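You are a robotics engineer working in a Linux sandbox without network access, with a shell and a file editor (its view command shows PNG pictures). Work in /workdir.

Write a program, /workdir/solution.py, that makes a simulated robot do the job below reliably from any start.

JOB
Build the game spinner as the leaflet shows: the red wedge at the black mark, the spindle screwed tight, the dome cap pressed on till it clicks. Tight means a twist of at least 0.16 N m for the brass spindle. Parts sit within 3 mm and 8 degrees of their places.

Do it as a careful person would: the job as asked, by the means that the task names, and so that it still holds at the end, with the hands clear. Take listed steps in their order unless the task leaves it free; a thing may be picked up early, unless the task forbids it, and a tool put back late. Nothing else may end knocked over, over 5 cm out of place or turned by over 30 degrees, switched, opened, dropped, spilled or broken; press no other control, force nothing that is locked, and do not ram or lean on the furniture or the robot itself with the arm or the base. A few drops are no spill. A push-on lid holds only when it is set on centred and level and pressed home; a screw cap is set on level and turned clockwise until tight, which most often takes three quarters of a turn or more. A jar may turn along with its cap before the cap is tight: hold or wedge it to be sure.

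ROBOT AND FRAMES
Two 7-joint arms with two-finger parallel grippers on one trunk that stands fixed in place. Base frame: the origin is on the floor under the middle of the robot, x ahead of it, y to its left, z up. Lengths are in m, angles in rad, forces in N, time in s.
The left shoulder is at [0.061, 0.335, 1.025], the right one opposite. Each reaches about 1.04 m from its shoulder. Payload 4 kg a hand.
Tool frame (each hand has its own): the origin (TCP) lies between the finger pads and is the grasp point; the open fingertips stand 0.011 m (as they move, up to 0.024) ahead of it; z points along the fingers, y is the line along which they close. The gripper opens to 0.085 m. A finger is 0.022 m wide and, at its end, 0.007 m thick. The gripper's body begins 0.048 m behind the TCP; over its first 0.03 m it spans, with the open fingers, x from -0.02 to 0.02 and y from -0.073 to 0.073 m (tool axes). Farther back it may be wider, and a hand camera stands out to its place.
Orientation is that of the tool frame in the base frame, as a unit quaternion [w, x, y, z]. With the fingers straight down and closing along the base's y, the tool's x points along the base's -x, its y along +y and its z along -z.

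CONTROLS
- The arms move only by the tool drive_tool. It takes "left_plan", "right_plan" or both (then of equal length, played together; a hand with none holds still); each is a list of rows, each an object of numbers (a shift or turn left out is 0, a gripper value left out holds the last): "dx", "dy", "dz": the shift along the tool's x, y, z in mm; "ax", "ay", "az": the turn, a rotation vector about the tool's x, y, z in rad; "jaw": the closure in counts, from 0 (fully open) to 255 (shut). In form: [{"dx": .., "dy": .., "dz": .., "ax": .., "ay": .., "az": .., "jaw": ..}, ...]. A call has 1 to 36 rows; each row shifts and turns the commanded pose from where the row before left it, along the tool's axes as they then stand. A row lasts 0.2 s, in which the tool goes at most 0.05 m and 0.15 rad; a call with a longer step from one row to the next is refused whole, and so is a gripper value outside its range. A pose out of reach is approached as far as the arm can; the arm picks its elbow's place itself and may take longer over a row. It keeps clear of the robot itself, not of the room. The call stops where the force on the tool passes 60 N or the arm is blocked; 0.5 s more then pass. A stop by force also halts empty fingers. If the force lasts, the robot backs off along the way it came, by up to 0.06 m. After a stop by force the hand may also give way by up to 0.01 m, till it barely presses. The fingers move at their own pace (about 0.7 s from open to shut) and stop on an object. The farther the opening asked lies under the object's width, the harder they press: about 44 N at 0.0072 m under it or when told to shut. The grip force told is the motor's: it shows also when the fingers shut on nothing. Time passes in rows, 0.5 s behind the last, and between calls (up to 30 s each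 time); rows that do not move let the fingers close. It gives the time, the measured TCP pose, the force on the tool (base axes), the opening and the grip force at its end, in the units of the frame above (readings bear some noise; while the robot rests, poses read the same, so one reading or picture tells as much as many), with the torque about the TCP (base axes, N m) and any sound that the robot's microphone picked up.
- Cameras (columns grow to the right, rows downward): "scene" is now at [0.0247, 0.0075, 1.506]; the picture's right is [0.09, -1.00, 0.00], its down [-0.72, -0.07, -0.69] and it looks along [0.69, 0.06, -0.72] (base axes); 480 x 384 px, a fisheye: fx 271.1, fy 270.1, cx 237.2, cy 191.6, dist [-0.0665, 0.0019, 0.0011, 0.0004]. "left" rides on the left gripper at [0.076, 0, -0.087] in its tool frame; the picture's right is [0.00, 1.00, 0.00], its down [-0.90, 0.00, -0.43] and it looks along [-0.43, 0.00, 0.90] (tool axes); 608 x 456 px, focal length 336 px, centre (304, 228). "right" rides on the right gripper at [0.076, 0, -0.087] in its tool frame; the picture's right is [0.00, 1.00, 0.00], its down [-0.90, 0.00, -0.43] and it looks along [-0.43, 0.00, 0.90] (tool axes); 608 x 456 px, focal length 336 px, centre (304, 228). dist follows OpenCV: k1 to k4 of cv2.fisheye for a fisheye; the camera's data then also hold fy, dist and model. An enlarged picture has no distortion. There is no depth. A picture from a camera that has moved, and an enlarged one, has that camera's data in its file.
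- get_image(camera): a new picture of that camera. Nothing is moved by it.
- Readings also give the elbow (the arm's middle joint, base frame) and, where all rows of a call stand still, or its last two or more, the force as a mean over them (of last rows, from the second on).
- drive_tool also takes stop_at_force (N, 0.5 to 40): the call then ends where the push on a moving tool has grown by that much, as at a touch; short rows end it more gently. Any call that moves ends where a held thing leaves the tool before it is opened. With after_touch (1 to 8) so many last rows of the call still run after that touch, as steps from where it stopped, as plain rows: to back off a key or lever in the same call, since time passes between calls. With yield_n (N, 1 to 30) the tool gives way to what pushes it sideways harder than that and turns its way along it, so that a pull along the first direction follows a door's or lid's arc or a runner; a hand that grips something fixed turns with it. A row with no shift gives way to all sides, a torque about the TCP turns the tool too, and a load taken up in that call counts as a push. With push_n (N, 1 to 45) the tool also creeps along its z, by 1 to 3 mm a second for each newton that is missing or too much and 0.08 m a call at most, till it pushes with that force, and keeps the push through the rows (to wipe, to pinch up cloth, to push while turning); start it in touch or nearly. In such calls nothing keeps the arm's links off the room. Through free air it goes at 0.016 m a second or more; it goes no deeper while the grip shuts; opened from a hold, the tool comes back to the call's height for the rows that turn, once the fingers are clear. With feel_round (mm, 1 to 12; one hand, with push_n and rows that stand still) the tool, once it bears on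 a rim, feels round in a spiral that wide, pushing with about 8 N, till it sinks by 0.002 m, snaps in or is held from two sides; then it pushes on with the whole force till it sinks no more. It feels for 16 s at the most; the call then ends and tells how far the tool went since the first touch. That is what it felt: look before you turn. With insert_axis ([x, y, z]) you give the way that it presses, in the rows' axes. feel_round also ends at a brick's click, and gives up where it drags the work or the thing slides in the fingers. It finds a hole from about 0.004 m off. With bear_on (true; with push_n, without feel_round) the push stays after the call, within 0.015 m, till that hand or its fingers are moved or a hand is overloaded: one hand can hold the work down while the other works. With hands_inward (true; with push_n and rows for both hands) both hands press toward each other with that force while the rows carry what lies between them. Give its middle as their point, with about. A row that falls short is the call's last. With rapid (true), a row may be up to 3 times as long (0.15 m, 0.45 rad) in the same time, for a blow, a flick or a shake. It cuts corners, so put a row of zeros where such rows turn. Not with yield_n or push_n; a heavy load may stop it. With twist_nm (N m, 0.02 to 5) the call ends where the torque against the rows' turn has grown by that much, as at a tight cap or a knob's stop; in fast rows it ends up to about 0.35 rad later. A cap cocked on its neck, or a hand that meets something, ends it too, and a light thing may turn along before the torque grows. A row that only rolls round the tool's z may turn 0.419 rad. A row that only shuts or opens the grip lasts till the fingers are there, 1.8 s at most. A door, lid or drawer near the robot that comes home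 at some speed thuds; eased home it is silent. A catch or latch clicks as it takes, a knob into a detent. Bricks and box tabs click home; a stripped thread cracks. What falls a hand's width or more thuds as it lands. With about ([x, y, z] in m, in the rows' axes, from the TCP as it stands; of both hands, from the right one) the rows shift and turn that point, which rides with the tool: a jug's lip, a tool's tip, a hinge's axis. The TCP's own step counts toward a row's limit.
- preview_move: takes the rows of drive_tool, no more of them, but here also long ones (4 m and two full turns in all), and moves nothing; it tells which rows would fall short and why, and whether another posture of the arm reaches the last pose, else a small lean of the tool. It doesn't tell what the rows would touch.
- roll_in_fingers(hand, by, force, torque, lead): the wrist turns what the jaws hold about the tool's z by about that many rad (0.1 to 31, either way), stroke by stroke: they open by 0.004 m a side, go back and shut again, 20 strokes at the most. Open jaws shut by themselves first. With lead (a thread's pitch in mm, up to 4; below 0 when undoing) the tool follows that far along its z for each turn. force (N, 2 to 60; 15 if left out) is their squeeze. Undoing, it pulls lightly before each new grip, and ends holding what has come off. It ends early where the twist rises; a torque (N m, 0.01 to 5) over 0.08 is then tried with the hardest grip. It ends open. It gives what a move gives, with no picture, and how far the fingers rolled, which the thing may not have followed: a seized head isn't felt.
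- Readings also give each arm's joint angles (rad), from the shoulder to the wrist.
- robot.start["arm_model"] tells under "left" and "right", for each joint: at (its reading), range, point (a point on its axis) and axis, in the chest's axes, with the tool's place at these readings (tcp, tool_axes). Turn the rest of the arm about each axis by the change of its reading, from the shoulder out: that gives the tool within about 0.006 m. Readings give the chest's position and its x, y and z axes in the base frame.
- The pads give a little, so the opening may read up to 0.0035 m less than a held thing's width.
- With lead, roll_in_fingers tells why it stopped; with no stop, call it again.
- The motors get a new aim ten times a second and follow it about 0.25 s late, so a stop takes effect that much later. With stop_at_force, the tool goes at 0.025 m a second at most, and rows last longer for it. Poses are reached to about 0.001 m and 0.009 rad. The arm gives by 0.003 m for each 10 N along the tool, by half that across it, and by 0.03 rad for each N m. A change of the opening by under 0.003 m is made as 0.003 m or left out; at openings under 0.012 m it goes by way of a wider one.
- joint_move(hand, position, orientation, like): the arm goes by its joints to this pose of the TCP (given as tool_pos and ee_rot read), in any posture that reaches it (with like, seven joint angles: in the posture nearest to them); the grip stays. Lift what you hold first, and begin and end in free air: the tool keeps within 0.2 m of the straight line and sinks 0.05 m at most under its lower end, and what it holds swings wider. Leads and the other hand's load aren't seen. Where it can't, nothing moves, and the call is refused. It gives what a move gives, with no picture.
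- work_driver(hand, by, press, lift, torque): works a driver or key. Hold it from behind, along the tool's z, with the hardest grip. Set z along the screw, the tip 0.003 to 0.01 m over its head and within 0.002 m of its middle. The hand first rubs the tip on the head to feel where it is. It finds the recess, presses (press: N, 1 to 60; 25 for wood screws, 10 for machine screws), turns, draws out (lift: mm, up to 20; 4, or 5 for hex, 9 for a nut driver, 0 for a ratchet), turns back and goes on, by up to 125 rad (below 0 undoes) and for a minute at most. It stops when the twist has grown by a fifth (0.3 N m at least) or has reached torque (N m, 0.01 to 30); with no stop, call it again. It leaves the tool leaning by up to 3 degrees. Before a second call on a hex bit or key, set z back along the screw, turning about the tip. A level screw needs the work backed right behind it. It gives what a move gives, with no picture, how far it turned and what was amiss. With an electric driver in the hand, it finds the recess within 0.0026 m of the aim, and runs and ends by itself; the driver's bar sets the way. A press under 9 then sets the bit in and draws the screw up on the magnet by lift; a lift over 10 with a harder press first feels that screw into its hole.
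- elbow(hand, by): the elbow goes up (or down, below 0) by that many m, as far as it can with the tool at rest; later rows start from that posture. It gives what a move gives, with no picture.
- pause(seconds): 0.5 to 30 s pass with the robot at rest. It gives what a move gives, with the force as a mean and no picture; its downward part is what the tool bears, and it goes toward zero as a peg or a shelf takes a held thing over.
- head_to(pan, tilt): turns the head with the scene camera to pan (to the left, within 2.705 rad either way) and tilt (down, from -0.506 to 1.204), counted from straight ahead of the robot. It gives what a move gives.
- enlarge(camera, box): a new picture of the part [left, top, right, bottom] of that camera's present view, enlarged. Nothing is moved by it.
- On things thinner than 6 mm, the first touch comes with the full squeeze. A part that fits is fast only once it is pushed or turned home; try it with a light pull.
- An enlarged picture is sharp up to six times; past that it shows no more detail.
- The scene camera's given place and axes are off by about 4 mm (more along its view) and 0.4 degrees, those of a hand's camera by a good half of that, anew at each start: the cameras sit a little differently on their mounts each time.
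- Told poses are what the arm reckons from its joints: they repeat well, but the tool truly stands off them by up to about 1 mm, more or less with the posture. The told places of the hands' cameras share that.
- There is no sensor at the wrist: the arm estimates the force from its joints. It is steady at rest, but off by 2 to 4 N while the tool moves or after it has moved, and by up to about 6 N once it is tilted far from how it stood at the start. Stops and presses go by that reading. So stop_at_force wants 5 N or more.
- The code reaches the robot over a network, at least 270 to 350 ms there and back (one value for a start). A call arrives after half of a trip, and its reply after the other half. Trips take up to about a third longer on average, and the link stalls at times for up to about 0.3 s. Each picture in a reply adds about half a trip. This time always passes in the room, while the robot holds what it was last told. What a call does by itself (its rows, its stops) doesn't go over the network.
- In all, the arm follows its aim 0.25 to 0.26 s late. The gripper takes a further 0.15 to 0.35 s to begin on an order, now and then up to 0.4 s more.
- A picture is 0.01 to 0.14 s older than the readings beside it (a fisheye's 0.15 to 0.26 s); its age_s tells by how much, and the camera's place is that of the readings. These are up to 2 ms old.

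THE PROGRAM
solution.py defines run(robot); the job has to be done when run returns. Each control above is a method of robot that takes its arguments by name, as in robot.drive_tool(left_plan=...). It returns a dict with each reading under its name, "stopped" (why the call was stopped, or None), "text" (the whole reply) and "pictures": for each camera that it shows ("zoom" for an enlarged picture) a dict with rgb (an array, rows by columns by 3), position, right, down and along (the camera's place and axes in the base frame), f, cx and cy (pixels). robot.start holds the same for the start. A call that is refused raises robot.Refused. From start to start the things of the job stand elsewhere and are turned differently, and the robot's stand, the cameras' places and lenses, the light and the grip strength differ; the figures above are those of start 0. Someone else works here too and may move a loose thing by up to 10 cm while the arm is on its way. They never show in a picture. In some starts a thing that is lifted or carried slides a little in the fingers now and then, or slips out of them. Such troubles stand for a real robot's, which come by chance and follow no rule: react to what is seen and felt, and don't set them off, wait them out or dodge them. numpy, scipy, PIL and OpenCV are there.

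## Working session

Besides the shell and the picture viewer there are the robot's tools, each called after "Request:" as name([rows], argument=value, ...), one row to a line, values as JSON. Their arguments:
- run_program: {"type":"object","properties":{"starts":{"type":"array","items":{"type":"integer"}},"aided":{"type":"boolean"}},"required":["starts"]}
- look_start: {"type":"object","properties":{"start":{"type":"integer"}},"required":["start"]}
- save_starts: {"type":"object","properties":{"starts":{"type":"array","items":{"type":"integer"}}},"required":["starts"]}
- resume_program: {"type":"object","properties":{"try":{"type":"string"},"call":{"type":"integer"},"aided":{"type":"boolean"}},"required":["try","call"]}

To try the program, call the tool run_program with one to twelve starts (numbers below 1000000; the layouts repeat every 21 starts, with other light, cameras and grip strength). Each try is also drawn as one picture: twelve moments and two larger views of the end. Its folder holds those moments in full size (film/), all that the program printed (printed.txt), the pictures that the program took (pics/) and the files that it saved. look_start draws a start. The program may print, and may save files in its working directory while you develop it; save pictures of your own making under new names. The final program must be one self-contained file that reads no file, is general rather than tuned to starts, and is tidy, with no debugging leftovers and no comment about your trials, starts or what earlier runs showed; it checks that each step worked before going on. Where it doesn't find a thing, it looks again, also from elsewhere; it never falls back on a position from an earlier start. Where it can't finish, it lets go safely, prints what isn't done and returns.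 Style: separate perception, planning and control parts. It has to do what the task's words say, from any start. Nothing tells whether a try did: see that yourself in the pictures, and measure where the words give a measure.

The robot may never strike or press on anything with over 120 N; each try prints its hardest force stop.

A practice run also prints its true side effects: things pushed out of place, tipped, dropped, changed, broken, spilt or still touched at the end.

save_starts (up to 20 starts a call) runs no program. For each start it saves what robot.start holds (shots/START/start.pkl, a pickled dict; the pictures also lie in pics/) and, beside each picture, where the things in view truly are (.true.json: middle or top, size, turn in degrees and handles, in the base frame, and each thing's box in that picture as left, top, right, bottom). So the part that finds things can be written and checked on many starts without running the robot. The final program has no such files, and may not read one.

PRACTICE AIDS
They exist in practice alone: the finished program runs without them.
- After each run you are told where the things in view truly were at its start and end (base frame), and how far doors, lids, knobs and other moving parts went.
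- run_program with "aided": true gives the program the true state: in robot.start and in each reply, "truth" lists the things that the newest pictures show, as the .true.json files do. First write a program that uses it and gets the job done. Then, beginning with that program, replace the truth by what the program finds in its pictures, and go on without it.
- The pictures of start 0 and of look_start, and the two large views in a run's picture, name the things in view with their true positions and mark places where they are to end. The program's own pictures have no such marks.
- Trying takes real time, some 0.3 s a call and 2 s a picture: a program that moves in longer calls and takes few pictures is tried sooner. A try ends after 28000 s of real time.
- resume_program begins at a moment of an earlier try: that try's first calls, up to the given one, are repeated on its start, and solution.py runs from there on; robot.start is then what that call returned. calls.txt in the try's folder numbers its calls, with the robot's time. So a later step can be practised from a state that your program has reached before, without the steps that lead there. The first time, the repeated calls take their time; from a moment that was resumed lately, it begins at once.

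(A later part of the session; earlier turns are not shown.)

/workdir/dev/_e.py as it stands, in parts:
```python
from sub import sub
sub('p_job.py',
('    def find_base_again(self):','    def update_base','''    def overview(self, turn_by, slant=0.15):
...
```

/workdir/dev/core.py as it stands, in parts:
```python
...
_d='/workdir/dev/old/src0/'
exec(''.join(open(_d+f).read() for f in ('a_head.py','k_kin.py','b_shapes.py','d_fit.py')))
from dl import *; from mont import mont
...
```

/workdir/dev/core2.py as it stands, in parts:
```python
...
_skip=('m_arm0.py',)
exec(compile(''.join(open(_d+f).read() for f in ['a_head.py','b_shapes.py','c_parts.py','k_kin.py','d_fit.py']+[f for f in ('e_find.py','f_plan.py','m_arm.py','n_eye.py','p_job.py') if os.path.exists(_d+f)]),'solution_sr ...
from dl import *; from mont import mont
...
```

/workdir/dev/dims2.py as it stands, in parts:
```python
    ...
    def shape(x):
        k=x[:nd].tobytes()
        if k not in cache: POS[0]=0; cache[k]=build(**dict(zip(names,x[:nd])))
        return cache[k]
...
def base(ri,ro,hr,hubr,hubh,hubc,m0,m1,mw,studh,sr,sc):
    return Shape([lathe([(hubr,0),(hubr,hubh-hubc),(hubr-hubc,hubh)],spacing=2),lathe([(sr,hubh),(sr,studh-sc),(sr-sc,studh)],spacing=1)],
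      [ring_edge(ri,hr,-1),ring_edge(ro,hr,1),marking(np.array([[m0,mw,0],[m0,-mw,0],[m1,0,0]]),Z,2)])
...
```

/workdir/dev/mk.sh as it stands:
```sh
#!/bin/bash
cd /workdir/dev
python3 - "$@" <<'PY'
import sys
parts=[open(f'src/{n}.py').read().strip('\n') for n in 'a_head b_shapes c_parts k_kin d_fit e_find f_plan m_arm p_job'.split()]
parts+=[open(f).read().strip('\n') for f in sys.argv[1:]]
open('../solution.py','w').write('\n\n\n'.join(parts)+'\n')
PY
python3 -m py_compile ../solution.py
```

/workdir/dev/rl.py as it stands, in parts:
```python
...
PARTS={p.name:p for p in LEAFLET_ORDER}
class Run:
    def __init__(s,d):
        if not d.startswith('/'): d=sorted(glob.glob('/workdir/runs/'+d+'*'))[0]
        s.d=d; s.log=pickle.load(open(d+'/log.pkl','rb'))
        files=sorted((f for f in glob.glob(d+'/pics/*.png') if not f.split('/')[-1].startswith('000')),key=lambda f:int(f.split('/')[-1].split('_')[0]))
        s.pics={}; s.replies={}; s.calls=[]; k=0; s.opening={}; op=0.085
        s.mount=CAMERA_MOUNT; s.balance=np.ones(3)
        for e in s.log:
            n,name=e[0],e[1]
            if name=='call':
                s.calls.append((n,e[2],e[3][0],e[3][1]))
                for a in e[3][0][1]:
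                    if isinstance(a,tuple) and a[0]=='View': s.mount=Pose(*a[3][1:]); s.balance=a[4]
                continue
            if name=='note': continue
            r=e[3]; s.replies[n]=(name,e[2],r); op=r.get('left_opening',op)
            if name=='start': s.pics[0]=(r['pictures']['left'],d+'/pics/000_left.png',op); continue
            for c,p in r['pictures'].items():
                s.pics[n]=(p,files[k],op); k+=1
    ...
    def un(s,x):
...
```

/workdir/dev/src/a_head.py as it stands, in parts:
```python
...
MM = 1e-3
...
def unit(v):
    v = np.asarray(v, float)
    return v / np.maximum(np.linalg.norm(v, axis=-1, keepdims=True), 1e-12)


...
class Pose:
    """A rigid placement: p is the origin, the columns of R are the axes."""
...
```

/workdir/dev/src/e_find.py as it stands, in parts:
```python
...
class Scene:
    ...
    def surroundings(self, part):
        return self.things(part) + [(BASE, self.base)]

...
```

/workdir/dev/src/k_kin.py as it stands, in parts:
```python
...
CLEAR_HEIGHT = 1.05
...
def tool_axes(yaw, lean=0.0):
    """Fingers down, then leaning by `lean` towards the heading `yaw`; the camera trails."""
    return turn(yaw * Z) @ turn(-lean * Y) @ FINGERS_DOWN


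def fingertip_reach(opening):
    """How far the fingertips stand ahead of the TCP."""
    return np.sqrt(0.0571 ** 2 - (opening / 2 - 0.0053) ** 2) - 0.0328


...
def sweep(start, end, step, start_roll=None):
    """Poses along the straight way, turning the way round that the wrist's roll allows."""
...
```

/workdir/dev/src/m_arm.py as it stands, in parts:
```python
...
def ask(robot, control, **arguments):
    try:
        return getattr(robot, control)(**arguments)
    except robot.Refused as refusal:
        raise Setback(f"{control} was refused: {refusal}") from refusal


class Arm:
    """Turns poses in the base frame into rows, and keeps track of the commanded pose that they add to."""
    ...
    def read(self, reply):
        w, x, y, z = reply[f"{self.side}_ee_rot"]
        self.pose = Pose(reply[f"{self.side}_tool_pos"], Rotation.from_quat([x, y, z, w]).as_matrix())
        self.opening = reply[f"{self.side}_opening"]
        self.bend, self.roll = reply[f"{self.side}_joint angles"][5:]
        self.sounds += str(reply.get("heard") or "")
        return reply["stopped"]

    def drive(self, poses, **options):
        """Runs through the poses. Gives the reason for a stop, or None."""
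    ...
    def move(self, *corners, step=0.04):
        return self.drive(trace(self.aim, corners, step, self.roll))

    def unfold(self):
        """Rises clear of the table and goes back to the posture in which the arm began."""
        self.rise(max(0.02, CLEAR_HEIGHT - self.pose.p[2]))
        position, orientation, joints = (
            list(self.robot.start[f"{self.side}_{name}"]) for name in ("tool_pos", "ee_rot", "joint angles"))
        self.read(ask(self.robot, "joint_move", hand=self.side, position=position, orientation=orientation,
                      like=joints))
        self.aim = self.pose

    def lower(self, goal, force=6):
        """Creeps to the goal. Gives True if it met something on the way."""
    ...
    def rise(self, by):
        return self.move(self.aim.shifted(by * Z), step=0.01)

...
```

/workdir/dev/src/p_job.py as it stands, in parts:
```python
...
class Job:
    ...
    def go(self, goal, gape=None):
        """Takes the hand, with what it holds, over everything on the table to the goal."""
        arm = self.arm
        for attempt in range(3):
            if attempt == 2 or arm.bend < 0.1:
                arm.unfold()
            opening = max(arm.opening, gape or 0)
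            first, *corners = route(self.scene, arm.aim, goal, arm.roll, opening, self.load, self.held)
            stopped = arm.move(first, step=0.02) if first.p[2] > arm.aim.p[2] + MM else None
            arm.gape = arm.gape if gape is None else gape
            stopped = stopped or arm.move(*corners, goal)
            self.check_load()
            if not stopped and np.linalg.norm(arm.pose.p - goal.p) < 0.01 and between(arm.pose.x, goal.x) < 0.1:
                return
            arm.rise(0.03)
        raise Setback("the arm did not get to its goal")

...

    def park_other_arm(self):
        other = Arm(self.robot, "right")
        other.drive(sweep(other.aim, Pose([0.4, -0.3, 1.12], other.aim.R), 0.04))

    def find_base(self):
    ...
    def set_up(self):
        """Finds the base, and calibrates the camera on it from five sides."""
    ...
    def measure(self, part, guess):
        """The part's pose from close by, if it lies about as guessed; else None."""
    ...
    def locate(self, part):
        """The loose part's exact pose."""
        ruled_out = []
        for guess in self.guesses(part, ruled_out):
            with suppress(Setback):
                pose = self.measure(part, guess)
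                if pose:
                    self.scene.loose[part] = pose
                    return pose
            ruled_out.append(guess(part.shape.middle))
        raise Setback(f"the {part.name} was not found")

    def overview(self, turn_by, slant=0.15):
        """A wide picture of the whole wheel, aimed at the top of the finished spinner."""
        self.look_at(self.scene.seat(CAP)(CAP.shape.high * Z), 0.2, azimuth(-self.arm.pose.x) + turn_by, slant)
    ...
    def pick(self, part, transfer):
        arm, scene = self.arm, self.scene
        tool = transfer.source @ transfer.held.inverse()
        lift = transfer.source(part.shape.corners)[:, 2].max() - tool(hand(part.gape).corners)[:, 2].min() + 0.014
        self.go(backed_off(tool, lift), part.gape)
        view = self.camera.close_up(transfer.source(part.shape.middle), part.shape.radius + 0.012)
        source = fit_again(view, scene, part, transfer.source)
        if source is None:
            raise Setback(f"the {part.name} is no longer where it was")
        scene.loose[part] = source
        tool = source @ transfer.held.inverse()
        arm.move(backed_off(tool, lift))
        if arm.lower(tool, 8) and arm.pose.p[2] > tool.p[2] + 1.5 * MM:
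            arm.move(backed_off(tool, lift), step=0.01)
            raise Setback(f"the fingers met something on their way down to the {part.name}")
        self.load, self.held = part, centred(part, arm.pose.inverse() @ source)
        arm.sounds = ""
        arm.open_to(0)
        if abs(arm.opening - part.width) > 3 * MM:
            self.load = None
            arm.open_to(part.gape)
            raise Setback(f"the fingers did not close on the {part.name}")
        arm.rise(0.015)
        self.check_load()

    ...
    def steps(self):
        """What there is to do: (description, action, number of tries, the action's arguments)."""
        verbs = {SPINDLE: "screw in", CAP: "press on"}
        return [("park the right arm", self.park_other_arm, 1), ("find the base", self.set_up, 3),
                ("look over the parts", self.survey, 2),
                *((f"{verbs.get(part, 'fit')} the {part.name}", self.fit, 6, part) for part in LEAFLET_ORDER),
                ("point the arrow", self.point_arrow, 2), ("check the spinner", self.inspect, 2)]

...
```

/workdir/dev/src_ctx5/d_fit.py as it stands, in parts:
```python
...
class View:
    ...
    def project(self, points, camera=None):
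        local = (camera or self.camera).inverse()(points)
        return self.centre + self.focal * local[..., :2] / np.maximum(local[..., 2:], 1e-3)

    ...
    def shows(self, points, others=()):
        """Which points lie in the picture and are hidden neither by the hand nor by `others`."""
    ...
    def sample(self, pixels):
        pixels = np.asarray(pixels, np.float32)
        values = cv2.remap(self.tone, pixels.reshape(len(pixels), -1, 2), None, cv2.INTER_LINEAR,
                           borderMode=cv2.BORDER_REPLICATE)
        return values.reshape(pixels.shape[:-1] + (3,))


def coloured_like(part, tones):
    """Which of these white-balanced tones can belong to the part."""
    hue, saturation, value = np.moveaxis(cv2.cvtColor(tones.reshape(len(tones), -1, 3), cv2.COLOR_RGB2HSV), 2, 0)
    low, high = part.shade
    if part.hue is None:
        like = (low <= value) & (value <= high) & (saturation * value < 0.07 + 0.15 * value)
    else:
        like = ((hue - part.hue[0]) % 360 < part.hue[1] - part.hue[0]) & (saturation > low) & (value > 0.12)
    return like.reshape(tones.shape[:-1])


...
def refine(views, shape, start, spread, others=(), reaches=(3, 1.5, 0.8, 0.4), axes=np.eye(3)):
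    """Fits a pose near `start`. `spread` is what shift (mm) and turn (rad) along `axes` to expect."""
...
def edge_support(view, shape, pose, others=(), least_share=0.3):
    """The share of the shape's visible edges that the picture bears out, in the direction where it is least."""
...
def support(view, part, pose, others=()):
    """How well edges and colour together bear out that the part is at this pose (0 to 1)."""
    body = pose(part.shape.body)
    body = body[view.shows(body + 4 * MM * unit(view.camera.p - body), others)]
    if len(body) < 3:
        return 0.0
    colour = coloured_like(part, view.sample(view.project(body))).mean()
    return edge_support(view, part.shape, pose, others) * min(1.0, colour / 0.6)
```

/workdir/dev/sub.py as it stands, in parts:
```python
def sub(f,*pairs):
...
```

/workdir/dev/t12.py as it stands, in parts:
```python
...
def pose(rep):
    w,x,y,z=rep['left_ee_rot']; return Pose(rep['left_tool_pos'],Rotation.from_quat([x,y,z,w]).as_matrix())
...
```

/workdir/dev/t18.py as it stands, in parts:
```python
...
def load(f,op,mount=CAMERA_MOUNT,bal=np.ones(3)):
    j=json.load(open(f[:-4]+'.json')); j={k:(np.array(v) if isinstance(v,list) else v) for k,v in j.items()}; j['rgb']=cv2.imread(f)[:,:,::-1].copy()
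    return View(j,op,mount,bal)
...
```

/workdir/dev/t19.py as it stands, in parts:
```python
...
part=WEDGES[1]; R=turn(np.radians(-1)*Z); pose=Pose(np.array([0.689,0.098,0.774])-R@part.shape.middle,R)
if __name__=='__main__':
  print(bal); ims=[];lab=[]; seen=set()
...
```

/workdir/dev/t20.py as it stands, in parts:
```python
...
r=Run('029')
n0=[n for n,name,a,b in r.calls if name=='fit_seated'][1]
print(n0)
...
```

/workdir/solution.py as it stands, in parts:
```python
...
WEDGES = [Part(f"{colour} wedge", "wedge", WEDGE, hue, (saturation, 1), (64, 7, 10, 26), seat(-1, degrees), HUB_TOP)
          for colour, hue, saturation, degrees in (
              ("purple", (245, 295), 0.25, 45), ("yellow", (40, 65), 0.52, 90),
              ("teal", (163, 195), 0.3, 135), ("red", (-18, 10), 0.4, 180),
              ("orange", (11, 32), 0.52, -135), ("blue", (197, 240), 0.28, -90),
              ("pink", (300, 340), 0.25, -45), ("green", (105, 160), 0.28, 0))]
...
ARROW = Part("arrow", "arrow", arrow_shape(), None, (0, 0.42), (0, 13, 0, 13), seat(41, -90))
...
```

```bash
cd /workdir; cat > dev/t22.py <<'E'
import pickle,glob,json,numpy as np
np.set_printoptions(precision=2,suppress=True,linewidth=200)
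L=[];R=[];B=[];S=[]
for s in sorted(int(x.split('/')[-1]) for x in glob.glob('/workdir/shots/*') if x.split('/')[-1].isdigit()):
    r=pickle.load(open('/workdir/shots/%d/start.pkl'%s,'rb'))
    t=json.load(open('/workdir/shots/%d/pics/000_scene.true.json'%s))
    t=t if isinstance(t,list) else t.get('things',t)
    b=[x for x in t if x.get('name')=='spinner base']
    L.append(list(r['left_joint angles'])+list(r['left_tool_pos'])); R.append(list(r['right_joint angles'])+list(r['right_tool_pos'])); S.append(s)
    if b: B.append(list(b[0].get('middle'))+[b[0].get('turn',b[0].get('turned',0))])
    else: print(s,'no base in scene view')
for n,A in (('L',L),('R',R)):
    A=np.array(A); print(n,'min',A.min(0),'\n  max',A.max(0))
    med=np.median(A,0)
    for s,a in zip(S,A):
        if np.abs(a-med)[:6].max()>1.1: print('   ',s,a)
B=np.array(B); print(B.min(0),B.max(0))
E
python3 dev/t22.py || head -c 800 shots/5000/pics/000_scene.true.json
```

```text
{"time_s": 0.0, "things": [{"name": "spinner base", "centre": [0.66, 0.359, 0.783], "size": [0.22, 0.24, 0.044], "yaw": -90.0, "tilt": 0, "foot_top_z": [0.761, 0.805], "box": [281, 79, 365, 147]}, {"name": "red game wedge", "centre": [0.615, 0.538, 0.774], "size": [0.07, 0.075, 0.027], "yaw": -97.0, "tilt": 0, "foot_top_z": [0.761, 0.788], "box": [274, 82, 295, 95]}, {"name": "teal game wedge", "centre": [0.757, 0.187, 0.774], "size": [0.07, 0.075, 0.027], "yaw": -90.0, "tilt": 0, "foot_top_z": [0.761, 0.788], "box": [364, 119, 382, 137]}, {"name": "yellow game wedge", "centre": [0.652, 0.091, 0.774], "size": [0.07, 0.075, 0.027], "yaw": -90.0, "tilt": 0, "foot_top_z": [0.761, 0.788], "box": [369, 149, 385, 168]}, {"name": "purple game wedge", "centre": [0.757, 0.627, 0.774], "size": [0.07Traceback (most recent call last):
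  File "/workdir/dev/t22.py", line 10, in <module>
    if b: B.append(list(b[0].get('middle'))+[b[0].get('turn',b[0].get('turned',0))])
                   ~~~~^^^^^^^^^^^^^^^^^^^^
TypeError: 'NoneType' object is not iterable
```

```bash
cd /workdir; sed -i "s/list(b\[0\].get('middle'))+\[b\[0\].get('turn',b\[0\].get('turned',0))\]/list(b[0]['centre'])+[b[0]['yaw']]/" dev/t22.py; python3 dev/t22.py
```

```text
L min [-0.95 -0.82 -1.64  1.2  -0.53  1.16 -2.81  0.37  0.33  1.  ] 
  max [2.1  0.61 1.5  1.87 0.77 1.76 2.55 0.55 0.6  1.11]
    32 [-0.95  0.61 -1.64  1.54  0.61  1.63  2.48  0.43  0.33  1.09]
    5010 [ 2.1  -0.82  1.2   1.68  0.77  1.76  2.27  0.42  0.35  1.07]
    5034 [ 1.97 -0.57  1.36  1.59  0.56  1.66  2.55  0.41  0.35  1.11]
R min [ 0.17  0.1  -0.28  0.98 -0.37  1.22 -2.69  0.37 -0.49  0.98] 
  max [0.91 0.65 0.92 1.6  0.13 1.6  2.45 0.51 0.08 1.11]
[  0.59   0.36   0.78 -91.  ] [  0.71   0.37   0.78 -88.  ]
```

```bash
cd /workdir/dev; python3 - <<'E'
from sub import sub
sub('k_kin.py',('''def fingertip_reach(opening):''','''# A pose high over the table, and the arm's joint angles there with the elbow up.
HOME, HOME_JOINTS = Pose([0.45, 0.4, 1.1], tool_axes(-0.4)), [-0.15, 0.25, 0.0, 1.45, 0.0, 1.45, -2.6]


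def fingertip_reach(opening):'''))
sub('m_arm.py',('''        self.bend, self.roll = reply[f"{self.side}_joint angles"][5:]
''','''        _, self.shoulder_pitch, *_, self.bend, self.roll = reply[f"{self.side}_joint angles"]
'''),
('''        """Rises clear of the table and goes back to the posture in which the arm began."""''','''        self.aim = self.pose

    def lower''','''        """Rises clear of the table and goes home, into the posture that the planning reckons with."""
        self.rise(max(0.02, CLEAR_HEIGHT - self.pose.p[2]))
        x, y, z, w = Rotation.from_matrix(HOME.R).as_quat().tolist()
        self.read(ask(self.robot, "joint_move", hand=self.side, position=HOME.p.tolist(), orientation=[w, x, y, z],
                      like=HOME_JOINTS))
'''))
sub('p_job.py',('''            if attempt == 2 or arm.bend < 0.1:
''','''            if attempt == 2 or arm.bend < 0.1 or (arm.shoulder_pitch < -0.3 and not self.load):
'''),
('''    def park_other_arm(self):
        other = Arm(self.robot, "right")
        other.drive(sweep(other.aim, Pose([0.4, -0.3, 1.12], other.aim.R), 0.04))
''','''    def ready_arms(self):
        """Parks the right arm out of the way, and takes the left one home from whatever posture it has."""
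        other = Arm(self.robot, "right")
        other.drive(sweep(other.aim, Pose([0.4, -0.3, 1.12], other.aim.R), 0.04))
        with suppress(Setback):
            self.arm.unfold()
'''),
('''[("park the right arm", self.park_other_arm, 1),''','''[("ready the arms", self.ready_arms, 1),'''))
E
grep -n -A8 "def unfold" src/m_arm.py; cat lint.py | head -30; python3 lint.py; cat > _q.py <<'E'
def run(robot):
    job=Job(robot)
    print(np.round(robot.start['left_joint angles'],2))
    job.ready_arms()
    r=robot.pause(seconds=0.5); print(np.round(r['left_joint angles'],2),r['left_tool_pos'],r['left_elbow'])
    try: job.arm.unfold()
    except Setback as s: print(s)
    job.set_up(); print(job.scene.base.p,np.degrees(job.scene.base.yaw),job.arm.shoulder_pitch)
E
./mk.sh _q.py
```

```text
61:    def unfold(self):
62-        """Rises clear of the table and goes home, into the posture that the planning reckons with."""
63-        self.rise(max(0.02, CLEAR_HEIGHT - self.pose.p[2]))
64-        x, y, z, w = Rotation.from_matrix(HOME.R).as_quat().tolist()
65-        self.read(ask(self.robot, "joint_move", hand=self.side, position=HOME.p.tolist(), orientation=[w, x, y, z],
66-                      like=HOME_JOINTS))
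67-        self.aim = self.pose
68-
69-    def lower(self, goal, force=6):
import ast,re,collections
s=open('/workdir/solution.py').read(); t=ast.parse(s)
used=collections.Counter(n.id for n in ast.walk(t) if isinstance(n,ast.Name) and isinstance(n.ctx,ast.Load))
used.update(n.attr for n in ast.walk(t) if isinstance(n,ast.Attribute) and isinstance(n.ctx,ast.Load))
for n in ast.walk(t):
    if isinstance(n,(ast.FunctionDef,ast.ClassDef)) and not used[n.name] and not n.name.startswith('__'): print('unused def',n.name)
    if isinstance(n,ast.Attribute) and isinstance(n.ctx,ast.Store) and not used[n.attr]: print('unused attr',n.attr)
    if isinstance(n,ast.Name) and isinstance(n.ctx,ast.Store) and not used[n.id] and n.id!='_': print('unused name',n.id,n.lineno)
    if isinstance(n,ast.FunctionDef):
        loads={m.id for m in ast.walk(n) if isinstance(m,ast.Name) and isinstance(m.ctx,ast.Load)}
        for a in n.args.args:
            if a.arg not in loads and a.arg!='self': print('unused arg',n.name,a.arg)
        for m in ast.walk(n):
            if isinstance(m,ast.Name) and isinstance(m.ctx,ast.Store) and m.id not in loads and m.id!='_': print('unused local',n.name,m.id)
for i,l in enumerate(s.split('\n'),1):
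    if len(l)>120: print(i,len(l),l.strip())
print('triple blanks',len(re.findall(r'\n{4,}',s)),'lines',s.count('\n'))
unused def run
triple blanks 0 lines 1736
```

Request:
run_program(starts=[119,5010,5034,32,4,16])

```text
start 119: the program ran to its end; ended at 58 s after 20 calls; force stops 0; side effects: none; picture: runs/033_start119/film.png
truly, at the start (base frame, m): spinner base middle [0.7, 0.366, 0.783], turned -91.0 degrees; red game wedge middle [0.695, 0.538, 0.774], turned -91.0 degrees; teal game wedge middle [0.795, 0.193, 0.774], turned -91.0 degrees; yellow game wedge middle [0.689, 0.098, 0.774], turned -91.0 degrees; purple game wedge middle [0.801, 0.633, 0.774], turned -91.0 degrees; green game wedge middle [0.794, 0.097, 0.774], turned -91.0 degrees; pink game wedge middle [0.69, 0.194, 0.774], turned -91.0 degrees; blue game wedge middle [0.8, 0.537, 0.774], turned -91.0 degrees; orange game wedge middle [0.696, 0.634, 0.774], turned -91.0 degrees; nylon bush middle [0.487, 0.311, 0.755], turned -174.0 degrees; spinner arrow middle [0.588, 0.59, 0.767], turned -91.0 degrees; top collar middle [0.452, 0.263, 0.754], turned -106.0 degrees; brass spindle middle [0.515, 0.303, 0.763], turned -176.0 degrees; dome cap middle [0.474, 0.084, 0.76], turned -42.0 degrees
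truly, at the end (base frame, m): spinner base middle [0.7, 0.366, 0.783], turned -91.0 degrees; red game wedge middle [0.695, 0.538, 0.774], turned -91.0 degrees; teal game wedge middle [0.795, 0.193, 0.774], turned -91.0 degrees; yellow game wedge middle [0.689, 0.098, 0.774], turned -91.0 degrees; purple game wedge middle [0.801, 0.633, 0.774], turned -91.0 degrees; green game wedge middle [0.794, 0.097, 0.774], turned -91.0 degrees; pink game wedge middle [0.69, 0.194, 0.774], turned -91.0 degrees; blue game wedge middle [0.8, 0.537, 0.774], turned -91.0 degrees; orange game wedge middle [0.696, 0.634, 0.774], turned -91.0 degrees; spinner arrow middle [0.588, 0.59, 0.767], turned -91.0 degrees; brass spindle middle [0.515, 0.303, 0.763], turned -176.0 degrees; dome cap middle [0.474, 0.084, 0.76], turned -42.0 degrees; spinner board middle [0.695, 0.366, 0.755], turned -91.0 degrees; spinner leaflet middle [0.984, 0.37, 0.883], turned -90.0 degrees
[ 1.93 -0.52  1.4   1.58  0.51  1.64  2.63]
[ 2.72 -0.2   2.9   1.47  0.05  1.48 -2.56] [0.4503, 0.3998, 1.1003] [0.1421, 0.3471, 1.438]
[0.70999636 0.36673972 0.78309437] -0.6081746408006261 1.012

start 5010: the program ran to its end; ended at 47 s after 19 calls; force stops 0; side effects: none; picture: runs/033_start5010/film.png
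truly, at the start (base frame, m): spinner base middle [0.645, 0.37, 0.783], turned -90.0 degrees; red game wedge middle [0.637, 0.542, 0.774], turned -90.0 degrees; teal game wedge middle [0.742, 0.198, 0.774], turned -90.0 degrees; yellow game wedge middle [0.637, 0.102, 0.774], turned -90.0 degrees; purple game wedge middle [0.742, 0.638, 0.774], turned -90.0 degrees; green game wedge middle [0.742, 0.102, 0.774], turned -90.0 degrees; pink game wedge middle [0.637, 0.198, 0.774], turned -90.0 degrees; blue game wedge middle [0.742, 0.542, 0.774], turned -90.0 degrees; orange game wedge middle [0.637, 0.638, 0.774], turned -90.0 degrees; nylon bush middle [0.797, 0.312, 0.761], turned 69.0 degrees; spinner arrow middle [0.53, 0.592, 0.767], turned -90.0 degrees; top collar middle [0.53, 0.125, 0.765], turned -90.0 degrees; brass spindle middle [0.439, 0.245, 0.763], turned 52.0 degrees; dome cap middle [0.344, 0.246, 0.76], turned -112.0 degrees; spinner board middle [0.64, 0.37, 0.755], turned -90.0 degrees
truly, at the end (base frame, m): spinner base middle [0.645, 0.37, 0.783], turned -90.0 degrees; red game wedge middle [0.637, 0.542, 0.774], turned -90.0 degrees; teal game wedge middle [0.742, 0.198, 0.774], turned -90.0 degrees; yellow game wedge middle [0.637, 0.102, 0.774], turned -90.0 degrees; purple game wedge middle [0.742, 0.638, 0.774], turned -90.0 degrees; green game wedge middle [0.742, 0.102, 0.774], turned -90.0 degrees; pink game wedge middle [0.637, 0.198, 0.774], turned -90.0 degrees; blue game wedge middle [0.742, 0.542, 0.774], turned -90.0 degrees; orange game wedge middle [0.637, 0.638, 0.774], turned -90.0 degrees; nylon bush middle [0.797, 0.312, 0.761], turned 69.0 degrees; spinner arrow middle [0.53, 0.592, 0.767], turned -90.0 degrees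; top collar middle [0.53, 0.125, 0.765], turned -90.0 degrees; brass spindle middle [0.439, 0.245, 0.763], turned 52.0 degrees; dome cap middle [0.344, 0.246, 0.76], turned -112.0 degrees; spinner board middle [0.64, 0.37, 0.755], turned -90.0 degrees; spinner leaflet middle [0.934, 0.37, 0.883], turned -90.0 degrees
[ 2.1  -0.82  1.2   1.68  0.77  1.76  2.27]
[-0.13  0.2   0.06  1.46 -0.01  1.48 -2.55] [0.4499, 0.3995, 1.1002] [0.1411, 0.3462, 1.437]
[0.65416625 0.36924831 0.78369922] 0.09120570179328888 0.922

start 5034: the program ran to its end; ended at 58 s after 20 calls; force stops 0; side effects: none; picture: runs/033_start5034/film.png
truly, at the start (base frame, m): spinner base middle [0.645, 0.37, 0.783], turned -90.0 degrees; red game wedge middle [0.637, 0.542, 0.774], turned -90.0 degrees; teal game wedge middle [0.742, 0.198, 0.774], turned -90.0 degrees; yellow game wedge middle [0.637, 0.102, 0.774], turned -90.0 degrees; purple game wedge middle [0.742, 0.638, 0.774], turned -90.0 degrees; green game wedge middle [0.742, 0.102, 0.774], turned -90.0 degrees; pink game wedge middle [0.637, 0.198, 0.774], turned -90.0 degrees; blue game wedge middle [0.742, 0.542, 0.774], turned -90.0 degrees; orange game wedge middle [0.637, 0.638, 0.774], turned -90.0 degrees; nylon bush middle [0.53, 0.171, 0.766], turned -90.0 degrees; spinner arrow middle [0.53, 0.592, 0.767], turned -90.0 degrees; top collar middle [0.439, 0.256, 0.754], turned -75.0 degrees; brass spindle middle [0.44, 0.189, 0.763], turned 42.0 degrees; dome cap middle [0.53, 0.079, 0.771], turned -90.0 degrees; spinner board middle [0.64, 0.37, 0.755], turned -90.0 degrees
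truly, at the end (base frame, m): spinner base middle [0.645, 0.37, 0.783], turned -90.0 degrees; red game wedge middle [0.637, 0.542, 0.774], turned -90.0 degrees; teal game wedge middle [0.742, 0.198, 0.774], turned -90.0 degrees; yellow game wedge middle [0.637, 0.102, 0.774], turned -90.0 degrees; purple game wedge middle [0.742, 0.638, 0.774], turned -90.0 degrees; green game wedge middle [0.742, 0.102, 0.774], turned -90.0 degrees; pink game wedge middle [0.637, 0.198, 0.774], turned -90.0 degrees; blue game wedge middle [0.742, 0.542, 0.774], turned -90.0 degrees; orange game wedge middle [0.637, 0.638, 0.774], turned -90.0 degrees; nylon bush middle [0.53, 0.171, 0.766], turned -90.0 degrees; spinner arrow middle [0.53, 0.592, 0.767], turned -90.0 degrees; brass spindle middle [0.44, 0.189, 0.763], turned 42.0 degrees; dome cap middle [0.53, 0.079, 0.771], turned -90.0 degrees; spinner board middle [0.64, 0.37, 0.755], turned -90.0 degrees; spinner leaflet middle [0.934, 0.37, 0.883], turned -90.0 degrees
[ 1.97 -0.57  1.36  1.59  0.56  1.66  2.55]
[ 2.71 -0.2   2.9   1.47  0.05  1.48 -2.56] [0.4499, 0.4, 1.0997] [0.1431, 0.3481, 1.4369]
[0.65559694 0.37001186 0.78366668] 0.10241433254806565 0.927

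start 32: the program ran to its end; ended at 48 s after 19 calls; force stops 0; side effects: none; picture: runs/033_start32/film.png
truly, at the start (base frame, m): spinner base middle [0.695, 0.37, 0.783], turned -90.0 degrees; red game wedge middle [0.687, 0.542, 0.774], turned -90.0 degrees; teal game wedge middle [0.792, 0.198, 0.774], turned -90.0 degrees; yellow game wedge middle [0.687, 0.102, 0.774], turned -90.0 degrees; purple game wedge middle [0.829, 0.634, 0.774], turned -94.0 degrees; green game wedge middle [0.792, 0.102, 0.774], turned -90.0 degrees; pink game wedge middle [0.687, 0.198, 0.774], turned -90.0 degrees; blue game wedge middle [0.792, 0.542, 0.774], turned -90.0 degrees; orange game wedge middle [0.687, 0.638, 0.774], turned -90.0 degrees; nylon bush middle [0.58, 0.171, 0.766], turned -90.0 degrees; spinner arrow middle [0.58, 0.592, 0.767], turned -90.0 degrees; top collar middle [0.392, 0.14, 0.754], turned 31.0 degrees; brass spindle middle [0.495, 0.178, 0.763], turned 93.0 degrees; dome cap middle [0.58, 0.079, 0.771], turned -90.0 degrees; spinner board middle [0.69, 0.37, 0.755], turned -90.0 degrees
truly, at the end (base frame, m): spinner base middle [0.695, 0.37, 0.783], turned -90.0 degrees; red game wedge middle [0.687, 0.542, 0.774], turned -90.0 degrees; teal game wedge middle [0.792, 0.198, 0.774], turned -90.0 degrees; yellow game wedge middle [0.687, 0.102, 0.774], turned -90.0 degrees; purple game wedge middle [0.829, 0.634, 0.774], turned -94.0 degrees; green game wedge middle [0.792, 0.102, 0.774], turned -90.0 degrees; pink game wedge middle [0.687, 0.198, 0.774], turned -90.0 degrees; blue game wedge middle [0.792, 0.542, 0.774], turned -90.0 degrees; orange game wedge middle [0.687, 0.638, 0.774], turned -90.0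 degrees; spinner arrow middle [0.58, 0.592, 0.767], turned -90.0 degrees; brass spindle middle [0.495, 0.178, 0.763], turned 93.0 degrees; dome cap middle [0.58, 0.079, 0.771], turned -90.0 degrees; spinner board middle [0.69, 0.37, 0.755], turned -90.0 degrees; spinner leaflet middle [0.984, 0.37, 0.883], turned -90.0 degrees
[-0.95  0.61 -1.64  1.54  0.61  1.63  2.48]
[-0.2   0.2  -0.02  1.46  0.01  1.48 -2.57] [0.4501, 0.4, 1.1] [0.1411, 0.3511, 1.4369]
[0.70499751 0.3701343  0.78201887] 0.44659893181599825 1.0

start 4: the program ran to its end; ended at 39 s after 19 calls; force stops 0; side effects: none; picture: runs/033_start4/film.png
truly, at the start (base frame, m): spinner base middle [0.614, 0.363, 0.783], turned -91.0 degrees; red game wedge middle [0.581, 0.544, 0.774], turned -87.0 degrees; teal game wedge middle [0.708, 0.189, 0.774], turned -91.0 degrees; yellow game wedge middle [0.602, 0.095, 0.774], turned -91.0 degrees; purple game wedge middle [0.715, 0.629, 0.774], turned -91.0 degrees; green game wedge middle [0.707, 0.093, 0.774], turned -91.0 degrees; pink game wedge middle [0.603, 0.191, 0.774], turned -91.0 degrees; blue game wedge middle [0.714, 0.533, 0.774], turned -91.0 degrees; orange game wedge middle [0.61, 0.631, 0.774], turned -91.0 degrees; nylon bush middle [0.385, 0.336, 0.755], turned 10.0 degrees; spinner arrow middle [0.503, 0.586, 0.767], turned -91.0 degrees; top collar middle [0.325, 0.228, 0.754], turned 177.0 degrees; brass spindle middle [0.421, 0.258, 0.763], turned 164.0 degrees; dome cap middle [0.278, 0.206, 0.76], turned 131.0 degrees; spinner board middle [0.609, 0.363, 0.755], turned -91.0 degrees
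truly, at the end (base frame, m): spinner base middle [0.614, 0.363, 0.783], turned -91.0 degrees; red game wedge middle [0.581, 0.544, 0.774], turned -87.0 degrees; teal game wedge middle [0.708, 0.189, 0.774], turned -91.0 degrees; yellow game wedge middle [0.602, 0.095, 0.774], turned -91.0 degrees; purple game wedge middle [0.715, 0.629, 0.774], turned -91.0 degrees; green game wedge middle [0.707, 0.093, 0.774], turned -91.0 degrees; pink game wedge middle [0.603, 0.191, 0.774], turned -91.0 degrees; blue game wedge middle [0.714, 0.533, 0.774], turned -91.0 degrees; orange game wedge middle [0.61, 0.631, 0.774], turned -91.0 degrees; spinner arrow middle [0.503, 0.586, 0.767], turned -91.0 degrees; brass spindle middle [0.421, 0.258, 0.763], turned 164.0 degrees; dome cap middle [0.278, 0.206, 0.76], turned 131.0 degrees; spinner board middle [0.609, 0.363, 0.755], turned -91.0 degrees; spinner leaflet middle [0.884, 0.37, 0.883], turned -90.0 degrees
[ 0.65  0.53  1.44  1.63 -0.53  1.45 -2.3 ]
[-0.15  0.2   0.05  1.46 -0.01  1.48 -2.55] [0.4498, 0.4001, 1.1001] [0.1418, 0.3471, 1.437]
[0.62491113 0.36330523 0.78351178] -1.190495994248278 0.895

start 16: the program ran to its end; ended at 35 s after 19 calls; force stops 0; side effects: none; picture: runs/033_start16/film.png
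truly, at the start (base frame, m): spinner base middle [0.595, 0.37, 0.783], turned -90.0 degrees; red game wedge middle [0.587, 0.542, 0.774], turned -90.0 degrees; teal game wedge middle [0.692, 0.198, 0.774], turned -90.0 degrees; yellow game wedge middle [0.587, 0.102, 0.774], turned -90.0 degrees; purple game wedge middle [0.692, 0.638, 0.774], turned -90.0 degrees; green game wedge middle [0.692, 0.102, 0.774], turned -90.0 degrees; pink game wedge middle [0.587, 0.198, 0.774], turned -90.0 degrees; blue game wedge middle [0.692, 0.542, 0.774], turned -90.0 degrees; orange game wedge middle [0.587, 0.638, 0.774], turned -90.0 degrees; nylon bush middle [0.388, 0.373, 0.755], turned 101.0 degrees; spinner arrow middle [0.48, 0.592, 0.767], turned -90.0 degrees; top collar middle [0.43, 0.355, 0.76], turned 87.0 degrees; brass spindle middle [0.434, 0.291, 0.765], turned -150.0 degrees; dome cap middle [0.295, 0.249, 0.76], turned 177.0 degrees; spinner board middle [0.59, 0.37, 0.755], turned -90.0 degrees
truly, at the end (base frame, m): spinner base middle [0.595, 0.37, 0.783], turned -90.0 degrees; red game wedge middle [0.587, 0.542, 0.774], turned -90.0 degrees; teal game wedge middle [0.692, 0.198, 0.774], turned -90.0 degrees; yellow game wedge middle [0.587, 0.102, 0.774], turned -90.0 degrees; purple game wedge middle [0.692, 0.638, 0.774], turned -90.0 degrees; green game wedge middle [0.692, 0.102, 0.774], turned -90.0 degrees; pink game wedge middle [0.587, 0.198, 0.774], turned -90.0 degrees; blue game wedge middle [0.692, 0.542, 0.774], turned -90.0 degrees; orange game wedge middle [0.587, 0.638, 0.774], turned -90.0 degrees; spinner arrow middle [0.48, 0.592, 0.767], turned -90.0 degrees; top collar middle [0.43, 0.355, 0.76], turned 87.0 degrees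; brass spindle middle [0.434, 0.291, 0.765], turned -150.0 degrees; dome cap middle [0.295, 0.249, 0.76], turned 177.0 degrees; spinner board middle [0.59, 0.37, 0.755], turned -90.0 degrees; spinner leaflet middle [0.865, 0.467, 0.883], turned -90.0 degrees
[-0.12  0.13  0.4   1.87 -0.05  1.16 -2.6 ]
[-0.15  0.2   0.04  1.46 -0.01  1.48 -2.55] [0.4497, 0.3999, 1.1] [0.1399, 0.3479, 1.437]
[0.6052086  0.37019729 0.7836846 ] -0.23451451935718476 0.885
```

```bash
cd /workdir/dev; head -12 ../runs/033_start119/calls.txt; python3 - <<'E'
from sub import sub
sub('k_kin.py',('[-0.15, 0.25, 0.0, 1.45, 0.0, 1.45, -2.6]','[-0.17, 0.2, 0.0, 1.46, 0.0, 1.48, -2.57]'))
sub('m_arm.py',
('''        """Rises clear of the table and goes home''','''    def lower''','''        """Rises clear of the table and goes home, into the posture that the planning reckons with.
        From a shoulder that is turned over backwards, that may take more than one move."""
        self.rise(max(0.02, CLEAR_HEIGHT - self.pose.p[2]))
        x, y, z, w = Rotation.from_matrix(HOME.R).as_quat().tolist()
        for _ in range(3):
            self.read(ask(self.robot, "joint_move", hand=self.side, position=HOME.p.tolist(),
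                          orientation=[w, x, y, z], like=HOME_JOINTS))
            self.aim = self.pose
            if self.shoulder_pitch > 0:
                return

'''))
E
cat > _q.py <<'E'
def run(robot):
    job=Job(robot)
    print(np.round(robot.start['left_joint angles'],2))
    job.ready_arms()
    r=robot.pause(seconds=0.5); print(np.round(r['left_joint angles'],2),r['left_tool_pos'],r['left_elbow'])
E
./mk.sh _q.py; python3 lint.py
```

```text
1 3.1 s drive_tool
2 11.2 s drive_tool
3 14.1 s drive_tool
4 21.7 s joint_move
5 23.1 s pause
6 24.8 s drive_tool
7 32.8 s joint_move
8 33.2 s get_image
9 37.3 s drive_tool
10 37.7 s get_image
11 40.1 s drive_tool
12 40.5 s get_image
unused def run
unused def run
triple blanks 0 lines 1753
```

Request:
run_program(starts=[119,5034])

```text
start 119: the program ran to its end; ended at 23 s after 5 calls; force stops 0; side effects: none; picture: runs/034_start119/film.png
truly, at the start (base frame, m): spinner base middle [0.7, 0.366, 0.783], turned -91.0 degrees; red game wedge middle [0.695, 0.538, 0.774], turned -91.0 degrees; teal game wedge middle [0.795, 0.193, 0.774], turned -91.0 degrees; yellow game wedge middle [0.689, 0.098, 0.774], turned -91.0 degrees; purple game wedge middle [0.801, 0.633, 0.774], turned -91.0 degrees; green game wedge middle [0.794, 0.097, 0.774], turned -91.0 degrees; pink game wedge middle [0.69, 0.194, 0.774], turned -91.0 degrees; blue game wedge middle [0.8, 0.537, 0.774], turned -91.0 degrees; orange game wedge middle [0.696, 0.634, 0.774], turned -91.0 degrees; nylon bush middle [0.487, 0.311, 0.755], turned -174.0 degrees; spinner arrow middle [0.588, 0.59, 0.767], turned -91.0 degrees; top collar middle [0.452, 0.263, 0.754], turned -106.0 degrees; brass spindle middle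 [0.515, 0.303, 0.763], turned -176.0 degrees; dome cap middle [0.474, 0.084, 0.76], turned -42.0 degrees
truly, at the end (base frame, m): spinner base middle [0.7, 0.366, 0.783], turned -91.0 degrees; red game wedge middle [0.695, 0.538, 0.774], turned -91.0 degrees; teal game wedge middle [0.795, 0.193, 0.774], turned -91.0 degrees; yellow game wedge middle [0.689, 0.098, 0.774], turned -91.0 degrees; green game wedge middle [0.794, 0.097, 0.774], turned -91.0 degrees; pink game wedge middle [0.69, 0.194, 0.774], turned -91.0 degrees; blue game wedge middle [0.8, 0.537, 0.774], turned -91.0 degrees; orange game wedge middle [0.696, 0.634, 0.774], turned -91.0 degrees; nylon bush middle [0.487, 0.311, 0.755], turned -174.0 degrees; spinner arrow middle [0.588, 0.59, 0.767], turned -91.0 degrees; top collar middle [0.452, 0.263, 0.754], turned -106.0 degrees; brass spindle middle [0.515, 0.303, 0.763], turned -176.0 degrees; dome cap middle [0.474, 0.084, 0.76], turned -42.0 degrees; spinner board middle [0.695, 0.366, 0.755], turned -91.0 degrees
[ 1.93 -0.52  1.4   1.58  0.51  1.64  2.63]
[-0.13  0.19  0.07  1.47 -0.01  1.48 -2.55] [0.4498, 0.3995, 1.1001] [0.1401, 0.3461, 1.438]

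start 5034: the program ran to its end; ended at 32 s after 6 calls; force stops 0; side effects: none; picture: runs/034_start5034/film.png
truly, at the start (base frame, m): spinner base middle [0.645, 0.37, 0.783], turned -90.0 degrees; red game wedge middle [0.637, 0.542, 0.774], turned -90.0 degrees; teal game wedge middle [0.742, 0.198, 0.774], turned -90.0 degrees; yellow game wedge middle [0.637, 0.102, 0.774], turned -90.0 degrees; purple game wedge middle [0.742, 0.638, 0.774], turned -90.0 degrees; green game wedge middle [0.742, 0.102, 0.774], turned -90.0 degrees; pink game wedge middle [0.637, 0.198, 0.774], turned -90.0 degrees; blue game wedge middle [0.742, 0.542, 0.774], turned -90.0 degrees; orange game wedge middle [0.637, 0.638, 0.774], turned -90.0 degrees; nylon bush middle [0.53, 0.171, 0.766], turned -90.0 degrees; spinner arrow middle [0.53, 0.592, 0.767], turned -90.0 degrees; top collar middle [0.439, 0.256, 0.754], turned -75.0 degrees; brass spindle middle [0.44, 0.189, 0.763], turned 42.0 degrees; dome cap middle [0.53, 0.079, 0.771], turned -90.0 degrees; spinner board middle [0.64, 0.37, 0.755], turned -90.0 degrees
truly, at the end (base frame, m): spinner base middle [0.645, 0.37, 0.783], turned -90.0 degrees; red game wedge middle [0.637, 0.542, 0.774], turned -90.0 degrees; teal game wedge middle [0.742, 0.198, 0.774], turned -90.0 degrees; yellow game wedge middle [0.637, 0.102, 0.774], turned -90.0 degrees; purple game wedge middle [0.742, 0.638, 0.774], turned -90.0 degrees; green game wedge middle [0.742, 0.102, 0.774], turned -90.0 degrees; pink game wedge middle [0.637, 0.198, 0.774], turned -90.0 degrees; blue game wedge middle [0.742, 0.542, 0.774], turned -90.0 degrees; orange game wedge middle [0.637, 0.638, 0.774], turned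 -90.0 degrees; nylon bush middle [0.53, 0.171, 0.766], turned -90.0 degrees; spinner arrow middle [0.53, 0.592, 0.767], turned -90.0 degrees; top collar middle [0.439, 0.256, 0.754], turned -75.0 degrees; brass spindle middle [0.44, 0.189, 0.763], turned 42.0 degrees; dome cap middle [0.53, 0.079, 0.771], turned -90.0 degrees; spinner board middle [0.64, 0.37, 0.755], turned -90.0 degrees
[ 1.97 -0.57  1.36  1.59  0.56  1.66  2.55]
[-0.13  0.2   0.05  1.46 -0.    1.48 -2.55] [0.4503, 0.3998, 1.1001] [0.1411, 0.3461, 1.437]
```

```bash
cd /workdir/dev; cat core2.py | head -20; cat > t23.py <<'E'
from rl import *
import collections
from multiprocessing import Pool
np.set_printoptions(precision=2,suppress=True,linewidth=200)
def one(d):
    out=[]
    try: r=Run(d)
    except Exception as e: return out
    for n,name,a,res in r.calls:
        if name not in('fit_again','fit_seated'): continue
        try:
            view,sc,part=r.un(a)[:3]; pose=r.un(res)
        except Exception as e: continue
        if name=='fit_seated': pose=pose[1]
        if pose is None:
            pose=refine([view],part.shape,r.un(a)[3],(3,3,.3,.005,.005,.04),sc.surroundings(part)); name+='!'
        others=sc.surroundings(part); body=pose(part.shape.body); body=body[view.shows(body+4*MM*unit(view.camera.p-body),others)]
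        if len(body)<3: continue
        t=view.sample(view.project(body)); hsv=cv2.cvtColor(t[None],cv2.COLOR_RGB2HSV)[0]
        hue=np.median((hsv[:,0]+60)%360)-60
        out.append((part.name,d.split('/')[-1],n,name,edge_support(view,part.shape,pose,others),coloured_like(part,t).mean(),hue,np.median(hsv[:,1]),np.median(hsv[:,2])))
    return out
if __name__=='__main__':
    ds=[d for d in sorted(glob.glob('/workdir/runs/0[12]*')) if d.split('/')[-1][:3]>='016' and glob.glob(d+'/log.pkl')]
    rows=sum(Pool(6).map(one,ds),[]); pickle.dump(rows,open('t23.pkl','wb'))
    for p in PARTS:
        R=[x for x in rows if x[0]==p and x[4]>0.5]; A=np.array([x[4:] for x in R])
        print(p,len(R),'share pct1,5,50',np.percentile(A[:,1],[0,5,50]),'hue',np.percentile(A[:,2],[0,50,100]),'sat',np.percentile(A[:,3],[0,5,50]),'val',np.percentile(A[:,4],[0,50,100]))
        for x in sorted(R,key=lambda x:x[5])[:2]:
            if x[5]<0.6: print('     ',x[1:4],np.array(x[4:]))
E
time python3 t23.py
```

```text
import sys,os,glob
_d='/workdir/dev/src/'
_skip=('m_arm0.py',)
exec(compile(''.join(open(_d+f).read() for f in ['a_head.py','b_shapes.py','c_parts.py','k_kin.py','d_fit.py']+[f for f in ('e_find.py','f_plan.py','m_arm.py','n_eye.py','p_job.py') if os.path.exists(_d+f)]),'solution_src','exec'))
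from dl import *; from mont import mont
np.set_printoptions(precision=3,suppress=True,linewidth=200)
TN={'spindle':'brass spindle','bush':'nylon bush','arrow':'spinner arrow','collar':'top collar','dome cap':'dome cap'}
def tname(p): return TN.get(p.name,p.name.replace(' wedge',' game wedge'))
def start_truth(s):
    th={}
    for k in (s%21,s%21+21):
        for f in glob.glob(f'/workdir/shots/{k}/pics/*.true.json'):
            for t in json.load(open(f))['things']: th[t['name']]=t
    if s%21==19: th['nylon bush']=dict(centre=[0.805,0.286,0.755],yaw=0,tilt=0)
    return th
def true_base(th):
    b=th['spinner base']; yaw=np.radians(b['yaw']+90)
    return Pose(np.array(b['centre'])+0.01*heading(yaw)+[0,0,0.001],turn(yaw*Z))
def true_pose(part,th):
    t=th[tname(part)]; R=turn(np.radians(t['yaw']+(90 if part.kind=='wedge' else 0))*Z)
spindle 80 share pct1,5,50 [0.7  0.76 0.83] hue [34.28 39.97 44.14] sat [0.59 0.64 0.68] val [0.41 0.63 0.92]
purple wedge 68 share pct1,5,50 [0.93 1.   1.  ] hue [262.06 264.25 267.47] sat [0.56 0.57 0.59] val [0.61 0.75 0.93]
yellow wedge 66 share pct1,5,50 [0.75 1.   1.  ] hue [44.84 46.29 49.  ] sat [0.74 0.81 0.83] val [0.71 0.95 1.06]
teal wedge 64 share pct1,5,50 [0.79 0.86 1.  ] hue [177.93 179.45 180.76] sat [0.76 0.78 0.83] val [0.53 0.63 0.77]
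red wedge 62 share pct1,5,50 [0.79 0.94 1.  ] hue [-3.65 -2.86 -1.9 ] sat [0.71 0.77 0.81] val [0.69 0.79 0.88]
orange wedge 60 share pct1,5,50 [0.88 1.   1.  ] hue [18.91 20.93 24.03] sat [0.76 0.78 0.85] val [0.93 1.01 1.1 ]
blue wedge 61 share pct1,5,50 [0.86 0.89 1.  ] hue [209.33 212.23 214.33] sat [0.79 0.8  0.83] val [0.62 0.86 1.05]
pink wedge 64 share pct1,5,50 [1. 1. 1.] hue [-40.08 -35.8  -34.05] sat [0.42 0.63 0.66] val [0.9  0.96 1.11]
green wedge 59 share pct1,5,50 [0.88 0.89 1.  ] hue [140.49 142.07 144.69] sat [0.53 0.65 0.68] val [0.46 0.65 0.9 ]
bush 46 share pct1,5,50 [0.86 0.97 1.  ] hue [-22.24 223.09 260.86] sat [0.01 0.01 0.01] val [0.74 1.01 1.07]
arrow 53 share pct1,5,50 [0.5  0.88 1.  ] hue [100.67 222.01 265.52] sat [0.02 0.03 0.08] val [0.13 0.21 0.29]
      ('024_start91', 323, 'fit_again') [  0.88   0.5  223.38   0.05   0.29]
collar 38 share pct1,5,50 [0.77 0.77 0.9 ] hue [ 26.56 220.64 229.54] sat [0.05 0.06 0.09] val [0.27 0.6  0.84]
dome cap 52 share pct1,5,50 [0.97 1.   1.  ] hue [-3.66 -2.94 -2.01] sat [0.72 0.78 0.81] val [0.64 0.83 1.05]
real	0m8.608s
user	0m15.910s
sys	0m0.580s
```

```bash
cd /workdir/dev; python3 - <<'E'
from sub import sub
sub('d_fit.py',('''def coloured_like(part, tones):
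    """Which of these white-balanced tones can belong to the part."""''','''def coloured_like(part, tones, glare=0.0):
    """Which of these white-balanced tones can belong to the part, if up to the share `glare` is mirrored light."""'''),
('''        like = (low <= value) & (value <= high) & (saturation * value < 0.07 + 0.15 * value)
''','''        like = (low <= value) & (value <= high + glare) & (saturation * value < 0.07 + 0.15 * value)
'''),
('''        like = ((hue - part.hue[0]) % 360 < part.hue[1] - part.hue[0]) & (saturation > low) & (value > 0.12)
''','''        in_hue = (hue - part.hue[0]) % 360 < part.hue[1] - part.hue[0]
        like = in_hue & (saturation > low * (1 - glare)) & (value > 0.12)
'''),
('''    colour = coloured_like(part, view.sample(view.project(body))).mean()
''','''    colour = coloured_like(part, view.sample(view.project(body)), 0 if part.is_round else 0.3).mean()
'''))
sub('p_job.py',('''            with suppress(Setback):
                pose = self.measure(part, guess)
                if pose:
                    self.scene.loose[part] = pose
                    return pose
            ruled_out''','''            try:
                pose = self.measure(part, guess)
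            except Setback as setback:
                print(f"No close look at the {part.name}: {setback}.")
                pose = None
            if pose:
                self.scene.loose[part] = pose
                return pose
            ruled_out'''))
E
cat > t24.py <<'E'
from t19 import *
for n in ('009','166','066','297'):
    f=glob.glob(d+'/pics/%s_*.png'%n)[0]; v=load(f,0.026,mount,bal); p=refine([v],part.shape,pose,(3,3,0.5,0,0,0.05))
    t=v.sample(v.project(p(part.shape.body)))
    print(f.split('/')[-1],'edge %.2f strict %.2f lenient %.2f'%(edge_support(v,part.shape,p),coloured_like(part,t).mean(),coloured_like(part,t,.3).mean()),'others',[round(float(coloured_like(w,t,.3).mean()),2) for w in WEDGES+[ARROW]])
E
python3 t24.py; python3 t23.py >/dev/null; cat ev.sh; ./mk.sh; python3 lint.py; md5sum ../solution.py; cp ../solution.py final_v3.py
```

```text
009_left.png edge 0.66 strict 0.05 lenient 0.95 others [0.0, 0.95, 0.0, 0.0, 0.0, 0.0, 0.0, 0.0, 0.0]
166_left.png edge 0.76 strict 0.09 lenient 1.00 others [0.0, 1.0, 0.0, 0.0, 0.0, 0.0, 0.0, 0.0, 0.0]
066_zoom.png edge 0.53 strict 1.00 lenient 1.00 others [0.0, 1.0, 0.0, 0.0, 0.0, 0.0, 0.0, 0.0, 0.0]
297_zoom.png edge 0.81 strict 1.00 lenient 1.00 others [0.0, 1.0, 0.0, 0.0, 0.0, 0.0, 0.0, 0.0, 0.0]
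#!/bin/bash
# ev.sh run from to [width]
awk -v a=$2 -v b=$3 '$1>=a && $1<=b' /workdir/runs/$1*/events.txt | grep -v -e fit_base -e 'fit_loose' | sed -e 's/ tool P/ T/; s/  */ /g; s/\[ /[/g' | cut -c1-${4:-170}
unused def run
triple blanks 0 lines 1750
c08f3119b11c5684a42d701014277079  ../solution.py
```

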